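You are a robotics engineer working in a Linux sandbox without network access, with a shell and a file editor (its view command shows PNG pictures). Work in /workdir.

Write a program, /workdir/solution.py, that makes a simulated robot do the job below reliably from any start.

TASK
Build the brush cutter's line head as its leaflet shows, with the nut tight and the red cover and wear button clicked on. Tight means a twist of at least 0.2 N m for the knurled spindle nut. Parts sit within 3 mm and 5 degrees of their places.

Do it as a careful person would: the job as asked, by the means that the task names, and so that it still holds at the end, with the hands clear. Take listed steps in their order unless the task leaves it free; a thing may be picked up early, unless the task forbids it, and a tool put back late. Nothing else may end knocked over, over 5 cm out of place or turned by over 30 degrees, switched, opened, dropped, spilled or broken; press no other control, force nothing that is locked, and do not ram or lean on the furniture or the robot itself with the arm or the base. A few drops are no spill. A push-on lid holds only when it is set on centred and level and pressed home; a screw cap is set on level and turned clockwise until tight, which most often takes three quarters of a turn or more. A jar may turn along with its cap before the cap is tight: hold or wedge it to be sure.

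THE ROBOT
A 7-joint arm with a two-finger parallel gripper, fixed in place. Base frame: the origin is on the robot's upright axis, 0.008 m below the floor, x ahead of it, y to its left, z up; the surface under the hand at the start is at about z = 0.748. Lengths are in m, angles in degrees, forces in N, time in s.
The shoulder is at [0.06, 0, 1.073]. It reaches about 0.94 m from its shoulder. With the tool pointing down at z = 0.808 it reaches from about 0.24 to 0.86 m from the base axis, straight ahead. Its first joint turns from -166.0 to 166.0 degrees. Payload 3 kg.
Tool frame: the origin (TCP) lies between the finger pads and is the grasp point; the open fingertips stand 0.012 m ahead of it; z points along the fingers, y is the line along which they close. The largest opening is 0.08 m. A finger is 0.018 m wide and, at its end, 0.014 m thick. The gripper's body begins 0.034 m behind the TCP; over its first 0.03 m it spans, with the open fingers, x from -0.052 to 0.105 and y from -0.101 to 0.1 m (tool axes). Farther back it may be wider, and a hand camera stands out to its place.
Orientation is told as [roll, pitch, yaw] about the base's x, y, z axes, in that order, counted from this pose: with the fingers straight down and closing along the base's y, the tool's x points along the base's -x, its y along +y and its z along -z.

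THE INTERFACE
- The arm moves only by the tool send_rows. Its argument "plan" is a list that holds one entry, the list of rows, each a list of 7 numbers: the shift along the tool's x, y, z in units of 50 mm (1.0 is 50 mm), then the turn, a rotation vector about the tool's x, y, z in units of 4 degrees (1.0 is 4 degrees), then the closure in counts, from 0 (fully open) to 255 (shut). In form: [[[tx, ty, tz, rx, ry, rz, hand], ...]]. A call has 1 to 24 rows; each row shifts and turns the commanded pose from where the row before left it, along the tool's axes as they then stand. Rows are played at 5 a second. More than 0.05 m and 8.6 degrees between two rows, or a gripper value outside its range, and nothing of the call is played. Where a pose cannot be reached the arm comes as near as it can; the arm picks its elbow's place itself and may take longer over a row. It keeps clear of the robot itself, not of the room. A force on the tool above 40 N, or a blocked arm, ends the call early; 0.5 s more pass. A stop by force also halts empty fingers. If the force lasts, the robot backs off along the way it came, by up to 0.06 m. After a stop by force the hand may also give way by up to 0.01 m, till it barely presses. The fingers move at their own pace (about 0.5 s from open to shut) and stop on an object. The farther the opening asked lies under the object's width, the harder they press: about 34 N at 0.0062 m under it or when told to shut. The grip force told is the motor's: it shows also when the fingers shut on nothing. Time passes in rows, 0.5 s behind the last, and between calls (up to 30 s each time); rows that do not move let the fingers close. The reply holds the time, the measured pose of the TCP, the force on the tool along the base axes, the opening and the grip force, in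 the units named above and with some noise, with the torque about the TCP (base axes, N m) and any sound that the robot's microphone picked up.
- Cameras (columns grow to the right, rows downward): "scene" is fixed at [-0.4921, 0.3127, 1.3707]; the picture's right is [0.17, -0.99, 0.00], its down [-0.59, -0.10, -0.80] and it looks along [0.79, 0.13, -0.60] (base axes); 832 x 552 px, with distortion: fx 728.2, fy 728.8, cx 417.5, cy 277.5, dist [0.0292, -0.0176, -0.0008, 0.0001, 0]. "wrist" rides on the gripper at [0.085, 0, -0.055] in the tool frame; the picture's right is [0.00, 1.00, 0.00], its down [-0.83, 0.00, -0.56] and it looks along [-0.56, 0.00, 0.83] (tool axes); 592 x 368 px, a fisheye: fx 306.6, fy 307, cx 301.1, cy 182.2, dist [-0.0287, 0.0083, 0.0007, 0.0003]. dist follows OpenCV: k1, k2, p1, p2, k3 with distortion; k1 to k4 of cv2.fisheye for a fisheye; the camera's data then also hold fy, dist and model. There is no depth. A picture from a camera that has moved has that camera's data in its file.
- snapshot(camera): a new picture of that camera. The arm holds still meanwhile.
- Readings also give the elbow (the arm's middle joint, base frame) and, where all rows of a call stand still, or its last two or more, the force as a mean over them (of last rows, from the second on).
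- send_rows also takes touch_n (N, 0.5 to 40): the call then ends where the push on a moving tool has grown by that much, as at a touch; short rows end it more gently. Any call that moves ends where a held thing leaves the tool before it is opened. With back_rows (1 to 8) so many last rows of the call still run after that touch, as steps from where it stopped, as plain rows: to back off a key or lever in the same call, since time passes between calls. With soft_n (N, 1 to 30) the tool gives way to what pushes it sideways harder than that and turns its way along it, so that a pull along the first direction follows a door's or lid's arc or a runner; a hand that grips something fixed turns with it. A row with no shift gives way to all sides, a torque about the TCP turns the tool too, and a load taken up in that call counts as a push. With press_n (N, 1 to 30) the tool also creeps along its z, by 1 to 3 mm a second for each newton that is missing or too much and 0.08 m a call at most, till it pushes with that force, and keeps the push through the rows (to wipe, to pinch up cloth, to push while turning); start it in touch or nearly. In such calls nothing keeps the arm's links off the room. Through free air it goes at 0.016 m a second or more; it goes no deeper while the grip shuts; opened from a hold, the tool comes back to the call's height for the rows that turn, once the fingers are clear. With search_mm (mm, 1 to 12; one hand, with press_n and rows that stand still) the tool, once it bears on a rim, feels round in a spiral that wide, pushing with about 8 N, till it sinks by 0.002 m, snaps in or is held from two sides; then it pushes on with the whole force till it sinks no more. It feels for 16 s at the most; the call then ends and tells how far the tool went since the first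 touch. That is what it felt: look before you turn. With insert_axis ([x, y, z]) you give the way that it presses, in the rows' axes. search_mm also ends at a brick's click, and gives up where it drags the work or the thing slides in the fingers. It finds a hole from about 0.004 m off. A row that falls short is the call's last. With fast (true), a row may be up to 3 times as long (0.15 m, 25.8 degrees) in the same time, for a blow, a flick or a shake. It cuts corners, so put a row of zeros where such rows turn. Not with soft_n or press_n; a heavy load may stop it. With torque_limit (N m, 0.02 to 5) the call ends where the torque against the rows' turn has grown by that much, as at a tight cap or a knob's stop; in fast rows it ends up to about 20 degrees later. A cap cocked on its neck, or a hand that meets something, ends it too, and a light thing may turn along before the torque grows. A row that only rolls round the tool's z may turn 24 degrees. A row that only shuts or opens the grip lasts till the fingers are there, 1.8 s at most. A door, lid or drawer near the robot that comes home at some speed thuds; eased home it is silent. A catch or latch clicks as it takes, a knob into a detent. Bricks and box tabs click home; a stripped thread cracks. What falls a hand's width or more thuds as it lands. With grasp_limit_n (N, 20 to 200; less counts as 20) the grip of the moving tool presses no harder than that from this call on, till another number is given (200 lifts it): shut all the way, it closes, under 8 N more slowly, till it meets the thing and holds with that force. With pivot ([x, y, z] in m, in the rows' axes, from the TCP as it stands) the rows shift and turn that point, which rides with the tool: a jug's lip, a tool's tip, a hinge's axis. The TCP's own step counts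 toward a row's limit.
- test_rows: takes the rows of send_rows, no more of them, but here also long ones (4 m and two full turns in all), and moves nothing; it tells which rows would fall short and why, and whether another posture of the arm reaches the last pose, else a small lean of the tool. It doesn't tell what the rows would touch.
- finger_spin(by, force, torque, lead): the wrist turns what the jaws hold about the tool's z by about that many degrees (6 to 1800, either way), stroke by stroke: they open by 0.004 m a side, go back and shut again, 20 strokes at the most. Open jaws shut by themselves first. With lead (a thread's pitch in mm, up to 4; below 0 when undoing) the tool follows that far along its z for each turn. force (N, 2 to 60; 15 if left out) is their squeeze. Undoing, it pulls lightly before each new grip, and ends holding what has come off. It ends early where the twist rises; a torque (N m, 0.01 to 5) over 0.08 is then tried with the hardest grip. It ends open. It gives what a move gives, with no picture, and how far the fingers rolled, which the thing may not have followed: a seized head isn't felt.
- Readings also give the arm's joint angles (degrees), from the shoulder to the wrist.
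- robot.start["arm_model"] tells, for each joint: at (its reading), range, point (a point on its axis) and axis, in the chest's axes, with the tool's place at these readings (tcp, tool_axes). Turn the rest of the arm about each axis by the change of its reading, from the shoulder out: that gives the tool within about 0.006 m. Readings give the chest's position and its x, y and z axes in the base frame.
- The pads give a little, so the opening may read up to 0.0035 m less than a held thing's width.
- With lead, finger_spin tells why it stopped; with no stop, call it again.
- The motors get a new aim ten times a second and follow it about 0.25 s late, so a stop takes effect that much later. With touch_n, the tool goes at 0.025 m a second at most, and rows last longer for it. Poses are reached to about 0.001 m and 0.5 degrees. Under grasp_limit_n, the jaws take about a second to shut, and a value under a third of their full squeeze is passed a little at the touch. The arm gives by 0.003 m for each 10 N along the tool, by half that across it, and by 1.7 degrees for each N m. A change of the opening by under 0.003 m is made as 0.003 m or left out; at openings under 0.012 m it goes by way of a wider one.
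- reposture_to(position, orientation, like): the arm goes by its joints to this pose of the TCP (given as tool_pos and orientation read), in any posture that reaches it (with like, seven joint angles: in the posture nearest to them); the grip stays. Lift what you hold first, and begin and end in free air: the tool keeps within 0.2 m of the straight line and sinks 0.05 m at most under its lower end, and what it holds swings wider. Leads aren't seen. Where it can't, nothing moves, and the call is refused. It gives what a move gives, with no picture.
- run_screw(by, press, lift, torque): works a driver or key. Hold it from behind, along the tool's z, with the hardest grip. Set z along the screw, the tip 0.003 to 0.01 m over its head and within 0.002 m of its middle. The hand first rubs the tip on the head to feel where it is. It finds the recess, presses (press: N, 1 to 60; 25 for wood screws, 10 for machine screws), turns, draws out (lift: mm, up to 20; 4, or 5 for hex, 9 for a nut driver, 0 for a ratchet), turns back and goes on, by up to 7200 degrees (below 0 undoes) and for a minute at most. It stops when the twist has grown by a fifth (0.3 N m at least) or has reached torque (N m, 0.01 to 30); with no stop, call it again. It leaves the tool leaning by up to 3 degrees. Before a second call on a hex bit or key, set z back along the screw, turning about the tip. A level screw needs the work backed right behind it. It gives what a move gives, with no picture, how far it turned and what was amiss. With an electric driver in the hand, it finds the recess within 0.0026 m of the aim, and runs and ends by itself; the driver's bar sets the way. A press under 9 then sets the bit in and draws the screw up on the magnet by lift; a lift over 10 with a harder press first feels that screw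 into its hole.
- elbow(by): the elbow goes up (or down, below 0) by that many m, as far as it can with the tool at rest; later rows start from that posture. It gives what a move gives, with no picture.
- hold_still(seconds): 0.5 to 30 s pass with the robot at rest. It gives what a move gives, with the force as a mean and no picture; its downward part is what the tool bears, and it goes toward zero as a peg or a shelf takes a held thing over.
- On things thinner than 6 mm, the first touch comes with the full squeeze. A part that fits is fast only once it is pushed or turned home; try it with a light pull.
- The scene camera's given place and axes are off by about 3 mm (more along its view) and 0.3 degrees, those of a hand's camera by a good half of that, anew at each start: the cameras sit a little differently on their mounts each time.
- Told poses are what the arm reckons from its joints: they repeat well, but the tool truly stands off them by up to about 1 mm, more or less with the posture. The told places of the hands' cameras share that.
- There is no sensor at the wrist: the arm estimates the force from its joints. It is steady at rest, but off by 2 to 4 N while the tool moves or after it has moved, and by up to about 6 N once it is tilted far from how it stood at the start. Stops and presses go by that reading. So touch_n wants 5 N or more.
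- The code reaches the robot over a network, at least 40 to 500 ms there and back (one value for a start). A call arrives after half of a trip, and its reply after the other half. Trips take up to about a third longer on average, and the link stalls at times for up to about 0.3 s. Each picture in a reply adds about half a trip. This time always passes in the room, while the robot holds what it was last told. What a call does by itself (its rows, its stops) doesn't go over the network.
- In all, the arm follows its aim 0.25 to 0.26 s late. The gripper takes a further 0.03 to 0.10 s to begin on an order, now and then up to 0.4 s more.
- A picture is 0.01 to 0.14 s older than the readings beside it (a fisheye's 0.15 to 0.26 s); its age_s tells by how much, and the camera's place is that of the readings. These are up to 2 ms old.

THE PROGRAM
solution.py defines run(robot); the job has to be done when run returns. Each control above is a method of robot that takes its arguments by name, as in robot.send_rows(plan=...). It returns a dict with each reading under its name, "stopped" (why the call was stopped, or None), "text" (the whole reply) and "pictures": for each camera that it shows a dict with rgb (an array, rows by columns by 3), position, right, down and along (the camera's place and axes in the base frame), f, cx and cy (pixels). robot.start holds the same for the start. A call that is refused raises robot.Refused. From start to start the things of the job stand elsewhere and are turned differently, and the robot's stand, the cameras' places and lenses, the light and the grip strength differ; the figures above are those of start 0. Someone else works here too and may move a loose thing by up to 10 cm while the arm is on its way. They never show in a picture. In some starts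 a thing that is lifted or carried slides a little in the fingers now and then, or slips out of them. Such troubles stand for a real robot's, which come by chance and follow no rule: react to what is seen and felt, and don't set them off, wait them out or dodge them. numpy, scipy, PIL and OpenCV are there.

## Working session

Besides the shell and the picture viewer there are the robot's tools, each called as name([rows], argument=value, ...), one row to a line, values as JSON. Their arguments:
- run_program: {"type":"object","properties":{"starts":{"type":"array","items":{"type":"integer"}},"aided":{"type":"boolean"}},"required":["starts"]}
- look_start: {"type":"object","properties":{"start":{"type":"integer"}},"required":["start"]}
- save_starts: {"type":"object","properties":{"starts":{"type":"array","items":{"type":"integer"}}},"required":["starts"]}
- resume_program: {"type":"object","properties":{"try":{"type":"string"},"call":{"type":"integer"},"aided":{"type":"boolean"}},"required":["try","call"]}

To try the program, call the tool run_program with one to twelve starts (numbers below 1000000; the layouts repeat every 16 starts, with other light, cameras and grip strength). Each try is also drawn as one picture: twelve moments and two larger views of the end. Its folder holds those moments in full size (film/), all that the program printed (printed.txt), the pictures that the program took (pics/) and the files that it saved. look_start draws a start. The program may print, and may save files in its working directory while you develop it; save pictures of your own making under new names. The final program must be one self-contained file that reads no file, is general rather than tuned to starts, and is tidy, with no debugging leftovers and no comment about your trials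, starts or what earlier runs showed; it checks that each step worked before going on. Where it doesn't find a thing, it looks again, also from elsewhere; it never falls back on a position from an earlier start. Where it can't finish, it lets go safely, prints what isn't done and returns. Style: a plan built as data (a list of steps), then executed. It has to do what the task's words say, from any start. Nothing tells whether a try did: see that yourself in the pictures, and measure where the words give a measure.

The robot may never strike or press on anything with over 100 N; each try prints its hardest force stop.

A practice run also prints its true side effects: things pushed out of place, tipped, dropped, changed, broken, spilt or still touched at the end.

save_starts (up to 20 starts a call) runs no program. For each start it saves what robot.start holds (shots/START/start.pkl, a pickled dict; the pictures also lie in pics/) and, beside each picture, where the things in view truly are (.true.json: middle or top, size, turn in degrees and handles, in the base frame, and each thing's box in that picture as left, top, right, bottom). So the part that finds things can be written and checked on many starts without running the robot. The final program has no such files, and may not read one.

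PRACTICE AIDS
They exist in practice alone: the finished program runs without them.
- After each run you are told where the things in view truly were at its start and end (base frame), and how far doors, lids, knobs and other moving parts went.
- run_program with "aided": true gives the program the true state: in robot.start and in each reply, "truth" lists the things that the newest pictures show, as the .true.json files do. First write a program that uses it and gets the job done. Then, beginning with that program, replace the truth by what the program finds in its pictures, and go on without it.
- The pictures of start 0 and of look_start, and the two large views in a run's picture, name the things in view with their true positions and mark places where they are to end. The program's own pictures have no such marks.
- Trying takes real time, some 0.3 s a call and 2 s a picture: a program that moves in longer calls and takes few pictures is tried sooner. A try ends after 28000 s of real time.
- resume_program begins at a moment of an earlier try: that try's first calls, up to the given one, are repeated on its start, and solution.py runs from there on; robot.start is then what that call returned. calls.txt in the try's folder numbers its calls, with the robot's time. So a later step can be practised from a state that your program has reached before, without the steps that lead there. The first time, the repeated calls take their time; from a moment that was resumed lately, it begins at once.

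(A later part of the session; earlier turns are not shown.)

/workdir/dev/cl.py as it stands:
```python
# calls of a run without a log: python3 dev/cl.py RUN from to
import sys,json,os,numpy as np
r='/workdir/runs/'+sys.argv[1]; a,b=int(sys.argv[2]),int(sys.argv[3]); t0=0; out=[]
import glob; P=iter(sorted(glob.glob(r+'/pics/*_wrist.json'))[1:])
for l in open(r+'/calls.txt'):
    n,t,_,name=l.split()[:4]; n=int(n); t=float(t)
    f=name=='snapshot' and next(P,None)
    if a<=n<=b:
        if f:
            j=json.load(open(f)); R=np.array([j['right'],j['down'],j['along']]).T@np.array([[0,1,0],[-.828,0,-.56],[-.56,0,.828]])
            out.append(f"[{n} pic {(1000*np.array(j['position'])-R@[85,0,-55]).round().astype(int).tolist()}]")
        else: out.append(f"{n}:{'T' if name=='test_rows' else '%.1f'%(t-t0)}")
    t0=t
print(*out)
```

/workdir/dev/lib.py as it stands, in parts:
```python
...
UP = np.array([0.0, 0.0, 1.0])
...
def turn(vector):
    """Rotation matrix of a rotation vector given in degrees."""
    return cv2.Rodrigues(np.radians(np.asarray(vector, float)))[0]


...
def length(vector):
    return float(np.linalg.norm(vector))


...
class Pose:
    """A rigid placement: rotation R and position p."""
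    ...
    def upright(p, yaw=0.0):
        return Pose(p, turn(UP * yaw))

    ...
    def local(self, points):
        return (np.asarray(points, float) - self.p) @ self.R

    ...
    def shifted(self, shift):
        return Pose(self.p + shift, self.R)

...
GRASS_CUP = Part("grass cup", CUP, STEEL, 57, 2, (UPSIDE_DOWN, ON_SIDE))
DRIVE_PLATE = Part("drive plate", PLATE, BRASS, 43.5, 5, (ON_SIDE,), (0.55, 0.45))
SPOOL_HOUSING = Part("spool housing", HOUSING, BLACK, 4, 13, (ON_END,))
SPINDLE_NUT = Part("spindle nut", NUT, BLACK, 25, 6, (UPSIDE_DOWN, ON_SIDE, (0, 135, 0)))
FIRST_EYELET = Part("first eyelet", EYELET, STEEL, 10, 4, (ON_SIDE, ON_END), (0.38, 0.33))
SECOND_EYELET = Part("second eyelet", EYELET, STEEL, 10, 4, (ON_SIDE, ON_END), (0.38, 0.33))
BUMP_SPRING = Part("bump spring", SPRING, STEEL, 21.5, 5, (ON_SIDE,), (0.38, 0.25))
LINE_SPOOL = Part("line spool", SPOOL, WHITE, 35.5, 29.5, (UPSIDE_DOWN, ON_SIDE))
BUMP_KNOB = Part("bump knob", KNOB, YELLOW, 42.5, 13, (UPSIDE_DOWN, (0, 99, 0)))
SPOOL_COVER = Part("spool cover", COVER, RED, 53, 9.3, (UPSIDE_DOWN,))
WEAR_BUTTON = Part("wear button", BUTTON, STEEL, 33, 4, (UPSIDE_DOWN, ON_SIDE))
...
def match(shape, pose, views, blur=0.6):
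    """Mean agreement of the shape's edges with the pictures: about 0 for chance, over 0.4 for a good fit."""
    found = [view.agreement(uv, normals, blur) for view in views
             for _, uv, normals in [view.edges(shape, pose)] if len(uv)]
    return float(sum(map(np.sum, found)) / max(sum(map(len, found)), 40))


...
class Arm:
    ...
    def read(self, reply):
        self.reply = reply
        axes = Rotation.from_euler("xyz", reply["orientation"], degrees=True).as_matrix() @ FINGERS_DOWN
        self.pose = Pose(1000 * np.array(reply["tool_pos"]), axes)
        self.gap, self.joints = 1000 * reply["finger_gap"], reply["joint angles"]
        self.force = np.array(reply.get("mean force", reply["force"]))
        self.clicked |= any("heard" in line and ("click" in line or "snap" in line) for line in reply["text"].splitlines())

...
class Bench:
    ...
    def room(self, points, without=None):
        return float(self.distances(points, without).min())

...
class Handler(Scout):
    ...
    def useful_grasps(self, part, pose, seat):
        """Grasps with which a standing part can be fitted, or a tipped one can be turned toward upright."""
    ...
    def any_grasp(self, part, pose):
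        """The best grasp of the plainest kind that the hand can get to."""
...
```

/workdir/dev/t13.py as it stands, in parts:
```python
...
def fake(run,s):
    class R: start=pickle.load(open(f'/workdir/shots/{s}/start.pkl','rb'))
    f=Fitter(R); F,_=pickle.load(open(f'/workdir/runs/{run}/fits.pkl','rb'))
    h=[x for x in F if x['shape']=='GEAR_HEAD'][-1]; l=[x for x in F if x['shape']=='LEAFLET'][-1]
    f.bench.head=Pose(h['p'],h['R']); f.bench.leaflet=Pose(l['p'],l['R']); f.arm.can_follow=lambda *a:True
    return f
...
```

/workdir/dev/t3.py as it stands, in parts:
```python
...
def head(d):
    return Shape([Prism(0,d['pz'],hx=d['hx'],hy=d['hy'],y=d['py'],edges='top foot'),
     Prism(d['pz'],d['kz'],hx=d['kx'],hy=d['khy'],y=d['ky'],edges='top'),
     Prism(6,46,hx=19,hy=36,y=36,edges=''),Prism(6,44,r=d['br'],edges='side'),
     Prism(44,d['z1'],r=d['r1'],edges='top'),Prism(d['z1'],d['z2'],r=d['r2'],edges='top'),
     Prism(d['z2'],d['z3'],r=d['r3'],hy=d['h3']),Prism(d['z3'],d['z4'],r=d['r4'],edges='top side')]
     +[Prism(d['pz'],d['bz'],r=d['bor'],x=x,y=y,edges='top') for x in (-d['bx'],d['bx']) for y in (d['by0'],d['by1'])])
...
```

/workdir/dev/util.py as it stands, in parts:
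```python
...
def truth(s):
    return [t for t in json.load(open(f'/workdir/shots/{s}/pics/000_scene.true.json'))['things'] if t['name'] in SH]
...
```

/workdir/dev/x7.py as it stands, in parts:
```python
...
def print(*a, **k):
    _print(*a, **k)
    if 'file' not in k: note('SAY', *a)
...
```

```bash
cd /workdir && ls -t dev/*.py | head -40 | while read f; do echo "$f: $(head -1 $f | cut -c1-140)"; done; grep -l "any_grasp" dev/t*.py; cat dev/util.py
```

```text
dev/final_v3.py: """Builds the brush cutter's line head on its gear head, in the leaflet's order.
dev/lib.py: """Builds the brush cutter's line head on its gear head, in the leaflet's order.
dev/t69.py: from util import *
dev/t68.py: from util import *
dev/t67.py: from t66 import *
dev/t66.py: from util import *
dev/t65.py: from util import *
dev/t64.py: from util import *
dev/xr.py: MODEL={'at': [94.02, -22.81, 13.48, 145.3, 6.2, 57.03, 103.18], 'range': [[-164.0, 164.0], [-99.0, 99.0], [-164.0, 164.0], [6.0, 174.0], [-1
dev/t63.py: from util import *
dev/t62.py: from util import *
dev/t61.py: from util import *
dev/t60.py: from util import *
dev/pc.py: # montage of the pictures of given calls: python3 dev/pc.py RUN call...
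dev/cl.py: # calls of a run without a log: python3 dev/cl.py RUN from to
dev/x20.py: def run(robot):
dev/final_v2.py: """Builds the brush cutter's line head on its gear head, in the leaflet's order.
dev/e6.py: from ed import *
dev/e5.py: from ed import *
dev/t47.py: from util import *
dev/x7.py: TN = dict(CUP='grass cup', PLATE='drive plate', HOUSING='spool housing', EYELET='line eyelet', SPRING='bump spring', SPOOL='wound line spool
dev/e4.py: from ed import *
dev/t46.py: from t45 import *
dev/t45.py: from util import *
dev/t44.py: from util import *
dev/t43.py: from util import *
dev/t42.py: from util import *
dev/x21.py: def _run(robot):
dev/t41.py: from util import *
dev/t40.py: from util import *
dev/util.py: import sys,pickle,json,glob,time; sys.path.insert(0,'/workdir/dev')
dev/jj.py: import re,sys,glob,numpy as np
dev/spy.py: 
dev/t34.py: from util import *
dev/t33.py: import sys
dev/final_v1.py: """Builds the brush cutter's line head on its gear head, in the leaflet's order.
dev/t32.py: from t13 import *
dev/e3.py: from ed import *
dev/mkres.py: # python3 mkres.py RUN NFITTED 'code'  -> dev/xr.py: resume with the state of that run
dev/e2.py: from ed import *
dev/t32.py
dev/t63.py
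import sys,pickle,json,glob,time; sys.path.insert(0,'/workdir/dev')
from lib import *
np.set_printoptions(precision=2,suppress=True,linewidth=170)
SH={'grass cup':CUP,'drive plate':PLATE,'spool housing':HOUSING,'line eyelet':EYELET,'bump spring':SPRING,'wound line spool':SPOOL,'bump knob':KNOB,'knurled spindle nut':NUT,'spool cover':COVER,'wear button':BUTTON,'head':GEAR_HEAD}
def overlay(view,shape,pose,size=360,pad=1.25,text='',dots=True):
    pts,uv,n=view.edges(shape,pose)
    al=view.project(pose.apply(shape.points))
    c=(al.max(0)+al.min(0))/2; h=(al.max(0)-al.min(0)).max()/2*pad; s=size/2/h
    M=np.array([[-s,0,size/2+s*c[0]],[0,-s,size/2+s*c[1]]])
    if view.picture['model']!='fisheye': M=np.array([[s,0,size/2-s*c[0]],[0,s,size/2-s*c[1]]])
    im=cv2.warpAffine(view.rgb[...,::-1].copy(),M,(size,size),flags=cv2.INTER_CUBIC)
    im=(255*(im/255)**.7).astype('uint8')
    if dots:
      for q in uv@M[:,:2].T+M[:,2]: cv2.circle(im,(int(q[0]*16),int(q[1]*16)),12,(255,255,0),-1,cv2.LINE_AA,4)
    cv2.putText(im,text,(3,14),0,.45,(0,0,255),1,cv2.LINE_AA)
    return im
def montage(T,n,path='/workdir/pics/a.png'):
    T=list(T)+[np.zeros_like(T[0])]*(-len(T)%n)
    cv2.imwrite(path,np.vstack([np.hstack(T[i:i+n]) for i in range(0,len(T),n)]))
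def joint(items,mount,reaches=(8,6,4,3,2,2,2),ms=(2,2,2,.2,.2,.2)):
    # items: [shape,pose,views]
    for reach in reaches:
        A=[];b=[];w=[];n=len(items)
        for i,(s,p,V) in enumerate(items):
            for v in V:
                v.remount(mount); r,o,ww=edge_equations(s,p,v,reach)
                a=np.zeros((len(o),6*n+6)); a[:,6*i:6*i+6]=r[:,:6]; a[:,-6:]=r[:,6:]; A.append(a);b.append(o);w.append(ww)
        x=robust_solve(np.vstack(A),np.concatenate(b),np.concatenate(w),reach,[10,10,10,1e-3,1e-3,5]*n+list(ms),np.r_[np.zeros(6*n),mount])
        mount=mount+x[-6:]
        for i,it in enumerate(items): it[1]=it[1].nudged(x[6*i:6*i+6])
    for s,p,V in items:
        for v in V: v.remount(mount)
    return mount
def dims(s,obs,reach=2.5):
    # obs: list of (pose, view); per-edge outward and height offsets
    for pi,pr in enumerate(s.prisms):
        for z,word in ((pr.z0,'foot'),(pr.z1,'top'),(None,'side')):
            if word not in pr.edges: continue
            A=[];b=[];w=[]
            for p,v in obs:
                pts,uv,n=v.edges(s,p)
                if not len(pts): continue
                q=pts-[pr.x,pr.y,0]; r=np.hypot(q[:,0],q[:,1])
                zz=(abs(q[:,2]-z)<1e-6) if z is not None else (q[:,2]>pr.z0+.1)&(q[:,2]<pr.z1-.1)
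                ins=(abs(q[:,0])<pr.hx+1e-6)&(abs(q[:,1])<pr.hy+1e-6)&(r<pr.r+1e-6)
                onr=abs(r-pr.radius(q[:,2]))<1e-6; onx=abs(abs(q[:,0])-pr.hx)<1e-6; ony=abs(abs(q[:,1])-pr.hy)<1e-6
                k=zz&ins&(onr|onx|ony)
                if not k.any(): continue
                D=[q*[1,1,0]/(r[:,None]+1e-9)*onr[:,None],np.sign(q)*[1,0,0]*onx[:,None],np.sign(q)*[0,1,0]*ony[:,None],np.tile(UP,(len(q),1))]
                a=np.array([((v.project(p.apply(pts+.01*d))-uv)*n).sum(1)/.01 for d in D]).T
                o,ww=v.nearest_edges(uv,n,reach); A.append(a[k]);b.append(o[k]);w.append(ww[k])
            if not A: continue
            A,b,w=np.vstack(A),np.concatenate(b),np.concatenate(w)
            x=robust_solve(A,b,w,reach,[2]*4,np.zeros(4)); e=b-A@x
            print('   prism %d %-4s z=%s r=%.1f hx=%.1f hy=%.1f: dr,dx,dy,dz'%(pi,word,z,pr.radius(z or pr.z0),pr.hx%999,pr.hy%999),x,'n',len(b),'w %.2f mad %.2f'%(w.mean(),np.median(abs(e[w>.2])) if (w>.2).any() else -1))
def truth(s):
    return [t for t in json.load(open(f'/workdir/shots/{s}/pics/000_scene.true.json'))['things'] if t['name'] in SH]
def survey(path):
    d=pickle.load(open(path+'/survey.pkl','rb'))
    b=Bench(); b.head=Pose(*d['head']); b.leaflet=Pose(*d['leaflet'])
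    return b,[View(p,d['mount'],[(fingers(80),Pose(pp,R))]) for p,pp,R in d['views']]
def run_pics(run):
    return [p for p in sorted(glob.glob(f'/workdir/runs/{run}/pics/*.png'),key=lambda p:int(p.split('/')[-1].split('_')[0])) if '/000_' not in p]
def load_view(path,pose=None,screens=()):
    d=json.load(open(path[:-4]+'.json')); d['rgb']=cv2.imread(path)[...,::-1]
    v=View(d,None,screens)
    if pose: v.pose=pose
    return v
```

```bash
cd /workdir && python3 dev/cl.py 085_start319195 30 135
```

```text
[30 pic [33, 341, 926]] 31:2.9 [32 pic [222, 329, 927]] 33:2.9 [34 pic [421, 346, 927]] 35:3.2 [36 pic [431, 526, 926]] 37:2.9 [38 pic [232, 535, 927]] 39:21.2 [40 pic [243, 466, 811]] 41:4.0 [42 pic [236, 466, 811]] 43:10.3 [44 pic [26, 762, 808]] 45:4.7 [46 pic [41, 733, 839]] 47:T 48:2.6 [49 pic [125, 634, 811]] 50:1.7 51:4.7 52:1.9 [53 pic [125, 636, 756]] 54:2.5 55:1.9 56:3.3 [57 pic [257, 529, 850]] 58:1.9 59:1.4 60:5.6 61:1.7 62:1.8 63:2.9 [64 pic [256, 529, 867]] 65:4.1 [66 pic [258, 530, 867]] 67:T 68:3.5 [69 pic [-17, 718, 814]] 70:2.0 71:4.8 72:1.8 [73 pic [-16, 721, 758]] 74:2.3 75:4.4 76:3.3 [77 pic [256, 530, 853]] 78:1.7 79:5.2 80:1.7 81:1.8 82:2.8 [83 pic [256, 529, 869]] 84:4.5 [85 pic [258, 531, 869]] 86:T 87:3.8 [88 pic [238, 461, 814]] 89:1.7 90:4.8 91:1.4 [92 pic [238, 461, 760]] 93:T 94:2.1 95:4.8 96:1.8 97:2.6 98:4.3 99:1.4 100:1.5 101:T 102:4.8 [103 pic [43, 770, 815]] 104:4.3 [105 pic [-19, 747, 910]] 106:5.6 [107 pic [88, 719, 910]] 108:3.8 [109 pic [44, 703, 911]] 110:14.8 [111 pic [0, 809, 881]] 112:4.1 [113 pic [24, 795, 881]] 114:31.3 115:1.3 116:1.8 117:30.5 118:1.4 119:1.7 120:2.9 [121 pic [30, 581, 927]] 122:3.1 [123 pic [32, 341, 927]] 124:2.9 [125 pic [222, 329, 928]] 126:2.9 [127 pic [420, 347, 927]] 128:3.3 [129 pic [431, 526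, 927]] 130:3.0 [131 pic [232, 535, 927]] 132:16.9 [133 pic [101, 593, 811]] 134:4.3 [135 pic [93, 592, 811]]
```

```bash
cd /workdir/dev && cat t63.py; echo ------; cat t32.py; echo ------; cat t13.py; echo -----; cat x7.py; echo; cat mkres.py; nproc
```

```text
from util import *
class R:
    start=pickle.load(open('/workdir/shots/9/start.pkl','rb'))
    def test_rows(s,plan): return {'text':''}
f=Fitter(R()); b=f.bench
for run in ('080_start469641','080_start177764'):
    F,_=pickle.load(open(f'/workdir/runs/{run}/fits.pkl','rb'))
    h=[x for x in F if x['shape']=='GEAR_HEAD'][-1]; l=[x for x in F if x['shape']=='LEAFLET'][-1]
    b.head=Pose(h['p'],h['R']); b.leaflet=Pose(l['p'],l['R']); b.fitted={}
    for x in LEAFLET_ORDER[:4]: b.fitted[x.part]=f.seat_of(x)
    for xy in ((-52,-4),(-42,10),(45,-10),(0,-36),(-60,0)):
        o=[]
        for lie,yaw in ((STANDING,0),(STANDING,60),(ON_SIDE,20),(ON_SIDE,100)):
            pose=EYELET.resting(b.head.apply((*xy,6*(abs(xy[0])<56))),turn(UP*yaw)@turn(lie)); b.loose={FIRST_EYELET:pose}
            try: g=f.any_grasp(FIRST_EYELET,pose); o.append((g.lean,round(g.cost),round(g.aside)))
            except Trouble: o.append(None)
        print(xy,o,flush=True)
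------
from t13 import *
f=fake('035_start108',12); b=f.bench
for x,y in ((-252,273),(-255,273),(-250,250),(-245,220),(-235,200),(-220,230),(-200,200)):
    pose=Pose.upright(b.head.apply((x,y,0))); b.loose[SPINDLE_NUT]=pose; t=time.time()
    try: g=f.any_grasp(SPINDLE_NUT,pose); print(x,y,g.lean,round(f.arm.twist(g.tool)),g.short,g.aside,g.opening,g.cost,time.time()-t)
    except Trouble as e: print(x,y,e,time.time()-t)
------
from util import *
import lib
def fake(run,s):
    class R: start=pickle.load(open(f'/workdir/shots/{s}/start.pkl','rb'))
    f=Fitter(R); F,_=pickle.load(open(f'/workdir/runs/{run}/fits.pkl','rb'))
    h=[x for x in F if x['shape']=='GEAR_HEAD'][-1]; l=[x for x in F if x['shape']=='LEAFLET'][-1]
    f.bench.head=Pose(h['p'],h['R']); f.bench.leaflet=Pose(l['p'],l['R']); f.arm.can_follow=lambda *a:True
    return f
if __name__=='__main__':
  for s in (): f=fake(f'015_start{s}',s); print(f.bench.head.local(f.bench.leaflet.p),round(f.bench.leaflet.yaw-f.bench.head.yaw), f.bench.head.local(f.arm.shoulder))
  f=fake('015_start2',2); b=f.bench
  cols=[]
  for part,n,lie,yaws in ((FIRST_EYELET,4,STANDING,(0,45)),(FIRST_EYELET,4,ON_SIDE,(0,45)),(BUMP_SPRING,6,ON_SIDE,(0,90)),(WEAR_BUTTON,10,STANDING,(0,))):
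    b.fitted={x.part:f.seat_of(x) for x in LEAFLET_ORDER[2:n]}; rows=[]
    for y in range(150,-100,-15):
        r=''
        for x in range(-105,1,10):
            p=b.head.apply((x,y,0))
            if b.room((p+3*UP)[None])<part.shape.radius-2: r+='#'; continue
            k=0
            for yaw in yaws:
                pose=part.shape.resting(p,b.head.R@turn(UP*yaw)@turn(lie))
                k+=not any(np.isfinite(f.rated(g,part).cost) for rise in (4,0) for lean in LEANS[::-1] for g in grasps(part,pose,lean,rise))
            r+=str(k) if k else '.'
        rows.append(r)
    cols.append(rows)
  for y,*r in zip(range(150,-100,-15),*cols): print('%4d'%y,*r,sep='   ')
-----
TN = dict(CUP='grass cup', PLATE='drive plate', HOUSING='spool housing', EYELET='line eyelet', SPRING='bump spring', SPOOL='wound line spool', KNOB='bump knob', NUT='knurled spindle nut', COVER='spool cover', BUTTON='wear button')
def true_of(w, part, near):
    T = [t for t in (getattr(w.robot, 'truth', None) or []) if t['name'] == TN[shape_name(part.shape)]]
    return min(T, key=lambda t: length(np.array(t['centre']) * 1000 - near), default=None)
def hook(cls, name, after=None, before=None):
    f = getattr(cls, name)
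    def g(s, *a, **k):
        if before: before(s, *a, **k)
        r = f(s, *a, **k)
        if after: after(s, r, *a, **k)
        return r
    setattr(cls, name, g)
def _slip(s, r, view):
    h = s.hold; m = h.part.shape.middle(s.arm.pose @ h.pose); t = true_of(s, h.part, m)
    note('  slip' if h.bias.any() else '  bias', view.picture['k'], '%.2f' % r[0], r[1], 'true', t and ((np.array(t['centre']) * 1000 - m) @ s.arm.pose.R).round(1), t and t['tilt'])
hook(Handler, 'slip_in', _slip)
hook(Handler, 'take', before=lambda s, p, g: note('TAKE', p.name, s.bench.head.local(s.bench.loose[p].p).round(), 'tilt %.0f lean %.0f twist %.0f w %.0f cost %.0f' % (s.bench.loose[p].tilt, g.lean, s.arm.twist(g.tool), g.width, g.cost)))
hook(Scout, 'examine', lambda s, r, p, pt: note('EXAMINE', p.name, s.robot.k, s.bench.head.local(pt).round(), '%.2f tilt %.0f' % (r[0], r[1].tilt)))
def _loc(s, p):
    if p not in s.bench.loose: note('SEARCH', p.name)
hook(Scout, 'locate', before=_loc)
def _seat(s, r, f):
    seat = s.seat_of(f); F = FITS[-1]; pose = Pose(F['p'], F['R']); t = true_of(s, f.part, f.part.shape.middle(seat))
    note('INSPECT', f.part.name, '%.2f' % F['score'], seat.local(pose.p), round(wrap(pose.yaw - seat.yaw), 1), 'true', t and (seat.local(np.array(t['centre']) * 1000 - UP * f.part.shape.height / 2).round(1), t['tilt']))
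hook(Fitter, 'look_on_seat', _seat)
def _around(s, r, pt):
    for t in s.robot.truth or []:
        if t['name'] in TN.values():
            c = np.array(t['centre']) * 1000
            if all(length(sh.middle(p) - c) > 5 for sh, p in s.bench.parts()): note('  UNKNOWN', t['name'], s.bench.head.local(c).round(), 'tilt', t['tilt'], 'pic', s.robot.k)
hook(Scout, 'chart_around', _around)
def _free(s):
    if s.hold and s.arm.gap < 2: note('DROP', s.hold.part.name, s.bench.head.local((s.arm.pose @ s.hold.pose).p).round())
hook(Fitter, 'free_hand', before=_free)
_print = print
def print(*a, **k):
    _print(*a, **k)
    if 'file' not in k: note('SAY', *a)
hook(Scout, 'measure_gear_head', lambda s, r: note('head', s.bench.head.p, round(s.bench.head.yaw, 1), s.mount))
_last = [None]
def _over(s, r, seat):
    if _last[0] != s.robot.n: note('  over %.1f' % r, seat.local((s.arm.pose @ s.hold.pose).p)[:2])
    _last[0] = s.robot.n
hook(Fitter, 'height_over', _over)
hook(Fitter, 'greatest_twist', lambda s, r: note('  twist %.2f' % r))
_run = run
def run(robot):
    try: _run(Spy(robot))
    except Exception: note(traceback.format_exc()); print('CRASH')
    dump()
hook(Arm, 'take_posture', lambda s, r, y: note('UNWIND', s.joints))

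# python3 mkres.py RUN NFITTED 'code'  -> dev/xr.py: resume with the state of that run
import sys,re
from util import *
run,n,code=sys.argv[1],int(sys.argv[2]),sys.argv[3]
F,_=pickle.load(open(f'/workdir/runs/{run}/fits.pkl','rb'))
h=[x for x in F if x['shape']=='GEAR_HEAD'][-1]; l=[x for x in F if x['shape']=='LEAFLET'][-1]
line=next(x for x in open(f'/workdir/runs/{run}/log.txt') if x.startswith('head'))
mount=[float(x) for x in re.findall(r'\[(.*?)\]',line)[1].split()]
model=open('x12.py').readline()
open('xr.py','w').write(model+f'''
def _run(robot):
    robot.start=dict(robot.start,arm_model=MODEL); f=Fitter(robot); b=f.bench; a=f.arm; a.opening=a.gap
    b.head=Pose({h['p'].tolist()},{h['R'].tolist()}); b.leaflet=Pose({l['p'].tolist()},{l['R'].tolist()}); f.mount=np.array({mount})
    note('head')
    for x in LEAFLET_ORDER[:{n}]: b.fitted[x.part]=f.seat_of(x)
    def fit(i): return carry_out(f,Step('fit',Fitter.fit,(LEAFLET_ORDER[i],),tries=3))
'''+''.join('    '+x+'\n' for x in code.split('\n')))
2
```

```bash
cd /workdir/dev && cat > t70.py <<'E'
import glob,re,numpy as np
seen={}; full=set()
for p in sorted(glob.glob('/workdir/runs/*/log.txt')):
    s=int(re.search(r'start(\d+)',p)[1]); L=open(p).read().splitlines()
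    if any('is built' in l for l in L) and any(l.startswith('TAKE grass') for l in L): full.add(s)
    last=None
    for l in L:
        m=re.match(r'TAKE (.*?) \[(.*?)\]',l)
        if m: last=(m[1],np.array(m[2].split(),float))
        elif 'bias' in l: last=None
        m=re.match(r'  UNKNOWN (.*?) \[(.*?)\]',l)
        if m and last and m[1].split()[-1]==last[0].split()[-1]:
            q=np.array(m[2].split(),float); seen.setdefault(s,(last[0],last[1][:2],q[:2])); last=None
print(len(full),len(full&set(seen)))
for s,(n,a,b) in sorted(seen.items(),key=lambda x:x[0]%16): print(s%16,s,n,a,b,round(np.linalg.norm(b-a)),round(np.degrees(np.arctan2(*(b-a)[::-1]))))
E
python3 t70.py
```

```text
114 32
0 837008 wear button [-152.   70.] [-86.  39.] 73 -25
1 1 first eyelet [ 140. -120.] [ 117. -117.] 23 173
1 411553 grass cup [-180.  -40.] [ -56. -143.] 161 -40
2 2002 wear button [ 183. -109.] [104. -88.] 82 165
2 177106 second eyelet [-167.  -90.] [-247.  -69.] 83 165
3 3 spool housing [-214. -115.] [-165. -148.] 59 -34
3 115 spool housing [-214. -115.] [-143.  -45.] 100 45
3 779027 second eyelet [-263.  252.] [-229.  299.] 58 54
4 2004 spool housing [-202.    2.] [-233.   45.] 53 126
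4 177764 bump knob [86. -0.] [74.  4.] 13 162
5 573365 line spool [100. -47.] [ 152. -101.] 75 -46
6 33606 line spool [169.  45.] [109. -33.] 98 -128
6 148710 spool housing [-208.   21.] [-206.   83.] 62 88
6 102 spool cover [299. -20.] [259.  31.] 65 128
7 211751 spool housing [-218.   10.] [-211.  -57.] 67 -84
8 120 second eyelet [-296.   84.] [-249.   10.] 88 -58
9 469641 drive plate [-204.   29.] [-241.   94.] 75 120
9 921881 spool housing [-197. -114.] [-179.  -59.] 58 72
9 2009 first eyelet [-70.  22.] [-72.   9.] 13 -99
10 10 first eyelet [-160.   65.] [-160.   63.] 2 -90
10 769898 drive plate [-171. -110.] [-101.  -50.] 92 41
10 136058 drive plate [-171. -109.] [-241. -131.] 73 -163
10 122 bump spring [160.  80.] [181. 160.] 83 75
11 11 wear button [  67. -120.] [154. -84.] 94 22
11 2011 drive plate [-273.  191.] [-271.   94.] 97 -89
11 141867 spool cover [171.  -8.] [172. -80.] 72 -89
12 108 spindle nut [-228.  179.] [-252.  273.] 97 104
13 109 spool housing [  33. -143.] [ 116. -169.] 87 -17
13 916941 grass cup [-152. -120.] [-150. -177.] 57 -88
14 110 wear button [130. 121.] [134. 134.] 14 73
14 126 wear button [130. 121.] [142. 141.] 23 59
14 158 spool cover [294. -65.] [331. -15.] 62 53
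14 194126 spool housing [-208.  -59.] [-132.  -66.] 76 -5
15 111 wear button [-163.  -53.] [-146.  -84.] 35 -61
```

```bash
cd /workdir/dev && cat > t71.py <<'E'
from t13 import *
import re,os
PN={'grass cup':[GRASS_CUP],'drive plate':[DRIVE_PLATE],'spool housing':[SPOOL_HOUSING],'line eyelet':[FIRST_EYELET,SECOND_EYELET],'bump spring':[BUMP_SPRING],'wound line spool':[LINE_SPOOL],'bump knob':[BUMP_KNOB],'knurled spindle nut':[SPINDLE_NUT],'spool cover':[SPOOL_COVER],'wear button':[WEAR_BUTTON]}
def layout(k):
    for p in sorted(glob.glob('/workdir/runs/*/fits.pkl'))[::-1]:
        if int(re.search(r'start(\d+)',p)[1])%16==k and 'TAKE grass' in open(p[:-8]+'log.txt').read():
            try: f=fake(p.split('/')[-2],k)
            except IndexError: continue
            b=f.bench; P={n:list(v) for n,v in PN.items()}
            if k==14 and abs(b.head.yaw+40)>5: continue
            for t in truth(k):
                if t['name'] in P: b.loose[P[t['name']].pop()]=Pose.upright([*np.array(t['centre'][:2])*1000,b.level],t.get('turn',t.get('yaw',0)))
            return f
if __name__=='__main__':
  rng=np.random.default_rng(0); tot=0
  for k in map(int,sys.argv[1:]):
    f=layout(k); b=f.bench
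    for part,p0 in list(b.loose.items()):
        n=bad=0; B=[]
        for _ in range(60):
            pose=p0.shifted(turn(UP*rng.uniform(0,360))@(rng.uniform(50,100),0,0))
            if b.room((pose.p+3*UP)[None],part)<part.shape.radius+3: continue
            n+=1
            if length((pose.p-f.arm.shoulder)[:2])<740 and b.head.local(pose.p)[1]<100: continue
            b.loose[part]=pose
            try: f.useful_grasps(part,pose,b.head.shifted(60*UP)) or f.any_grasp(part,pose)
            except Trouble: bad+=1; B.append((*b.head.local(pose.p)[:2].round().astype(int).tolist(),round(length((pose.p-f.arm.shoulder)[:2]))))
        b.loose[part]=p0
        if bad: print(k,len(b.loose),part.name,bad,n,B,flush=True); tot+=bad/n
  print('share',tot/11/16)
E
(OMP_NUM_THREADS=1 timeout 560 python3 t71.py 0 1 2 3 4 5 6 7 > a.txt 2>&1 & OMP_NUM_THREADS=1 timeout 560 python3 t71.py 8 9 10 11 12 13 14 15 > b.txt 2>&1; wait); cat a.txt b.txt
```

```text
0 11 first eyelet 1 38 [(-165, 290, 819)]
11 11 first eyelet 2 30 [(-211, 334, 864), (-200, 311, 840)]
```

```bash
cd /workdir/dev && (OMP_NUM_THREADS=1 python3 t71.py 0 1 2 3 4 5 6 7 > a.txt 2>&1 & OMP_NUM_THREADS=1 python3 t71.py 8 9 10 11 12 13 14 15 > b.txt 2>&1; wait); cat a.txt b.txt
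```

```text
Still running in the background as job /tmp/bash_jobs.1000/57a95f491a38 (pid 20050).
```

```bash
cd /workdir/dev && sleep 400; cat a.txt b.txt; pgrep -af t71
```

```text
0 11 first eyelet 1 38 [(-165, 290, 819)]
3 11 first eyelet 7 60 [(-323, 323, 905), (-195, 301, 863), (-294, 344, 920), (-257, 347, 917), (-184, 298, 859), (-292, 331, 906), (-232, 334, 899)]
share 0.0008124003189792663
11 11 first eyelet 2 30 [(-211, 334, 864), (-200, 311, 840)]
12 11 spindle nut 3 50 [(-194, 267, 886), (-202, 271, 890), (-201, 270, 890)]
14 11 wear button 7 30 [(178, 143, 910), (208, 124, 909), (218, 120, 911), (207, 130, 914), (188, 146, 918), (226, 121, 916), (205, 142, 923)]
15 11 first eyelet 2 39 [(-221, 169, 839), (-247, 199, 871)]
share 0.0023368298368298367
```

```bash
cd /workdir/dev && cat t33.py && python3 t33.py 085
```

```text
import sys
from util import *
T=[]
for r in sorted(glob.glob('/workdir/runs/%s_*'%sys.argv[1])):
    P=sorted(glob.glob(r+'/pics/*wrist.png')) or sorted(glob.glob(r+'/pics/*wrist.jpg'))
    for k in (-17,-1):
        im=cv2.imread(P[k])[34:334,150:450][::-1,::-1]; im=cv2.resize((255*(im/255)**.7).astype('uint8'),(250,250)); cv2.putText(im,r.split('start')[1],(3,14),0,.5,(0,0,255),1,cv2.LINE_AA); T.append(im)
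montage(T,6)
```

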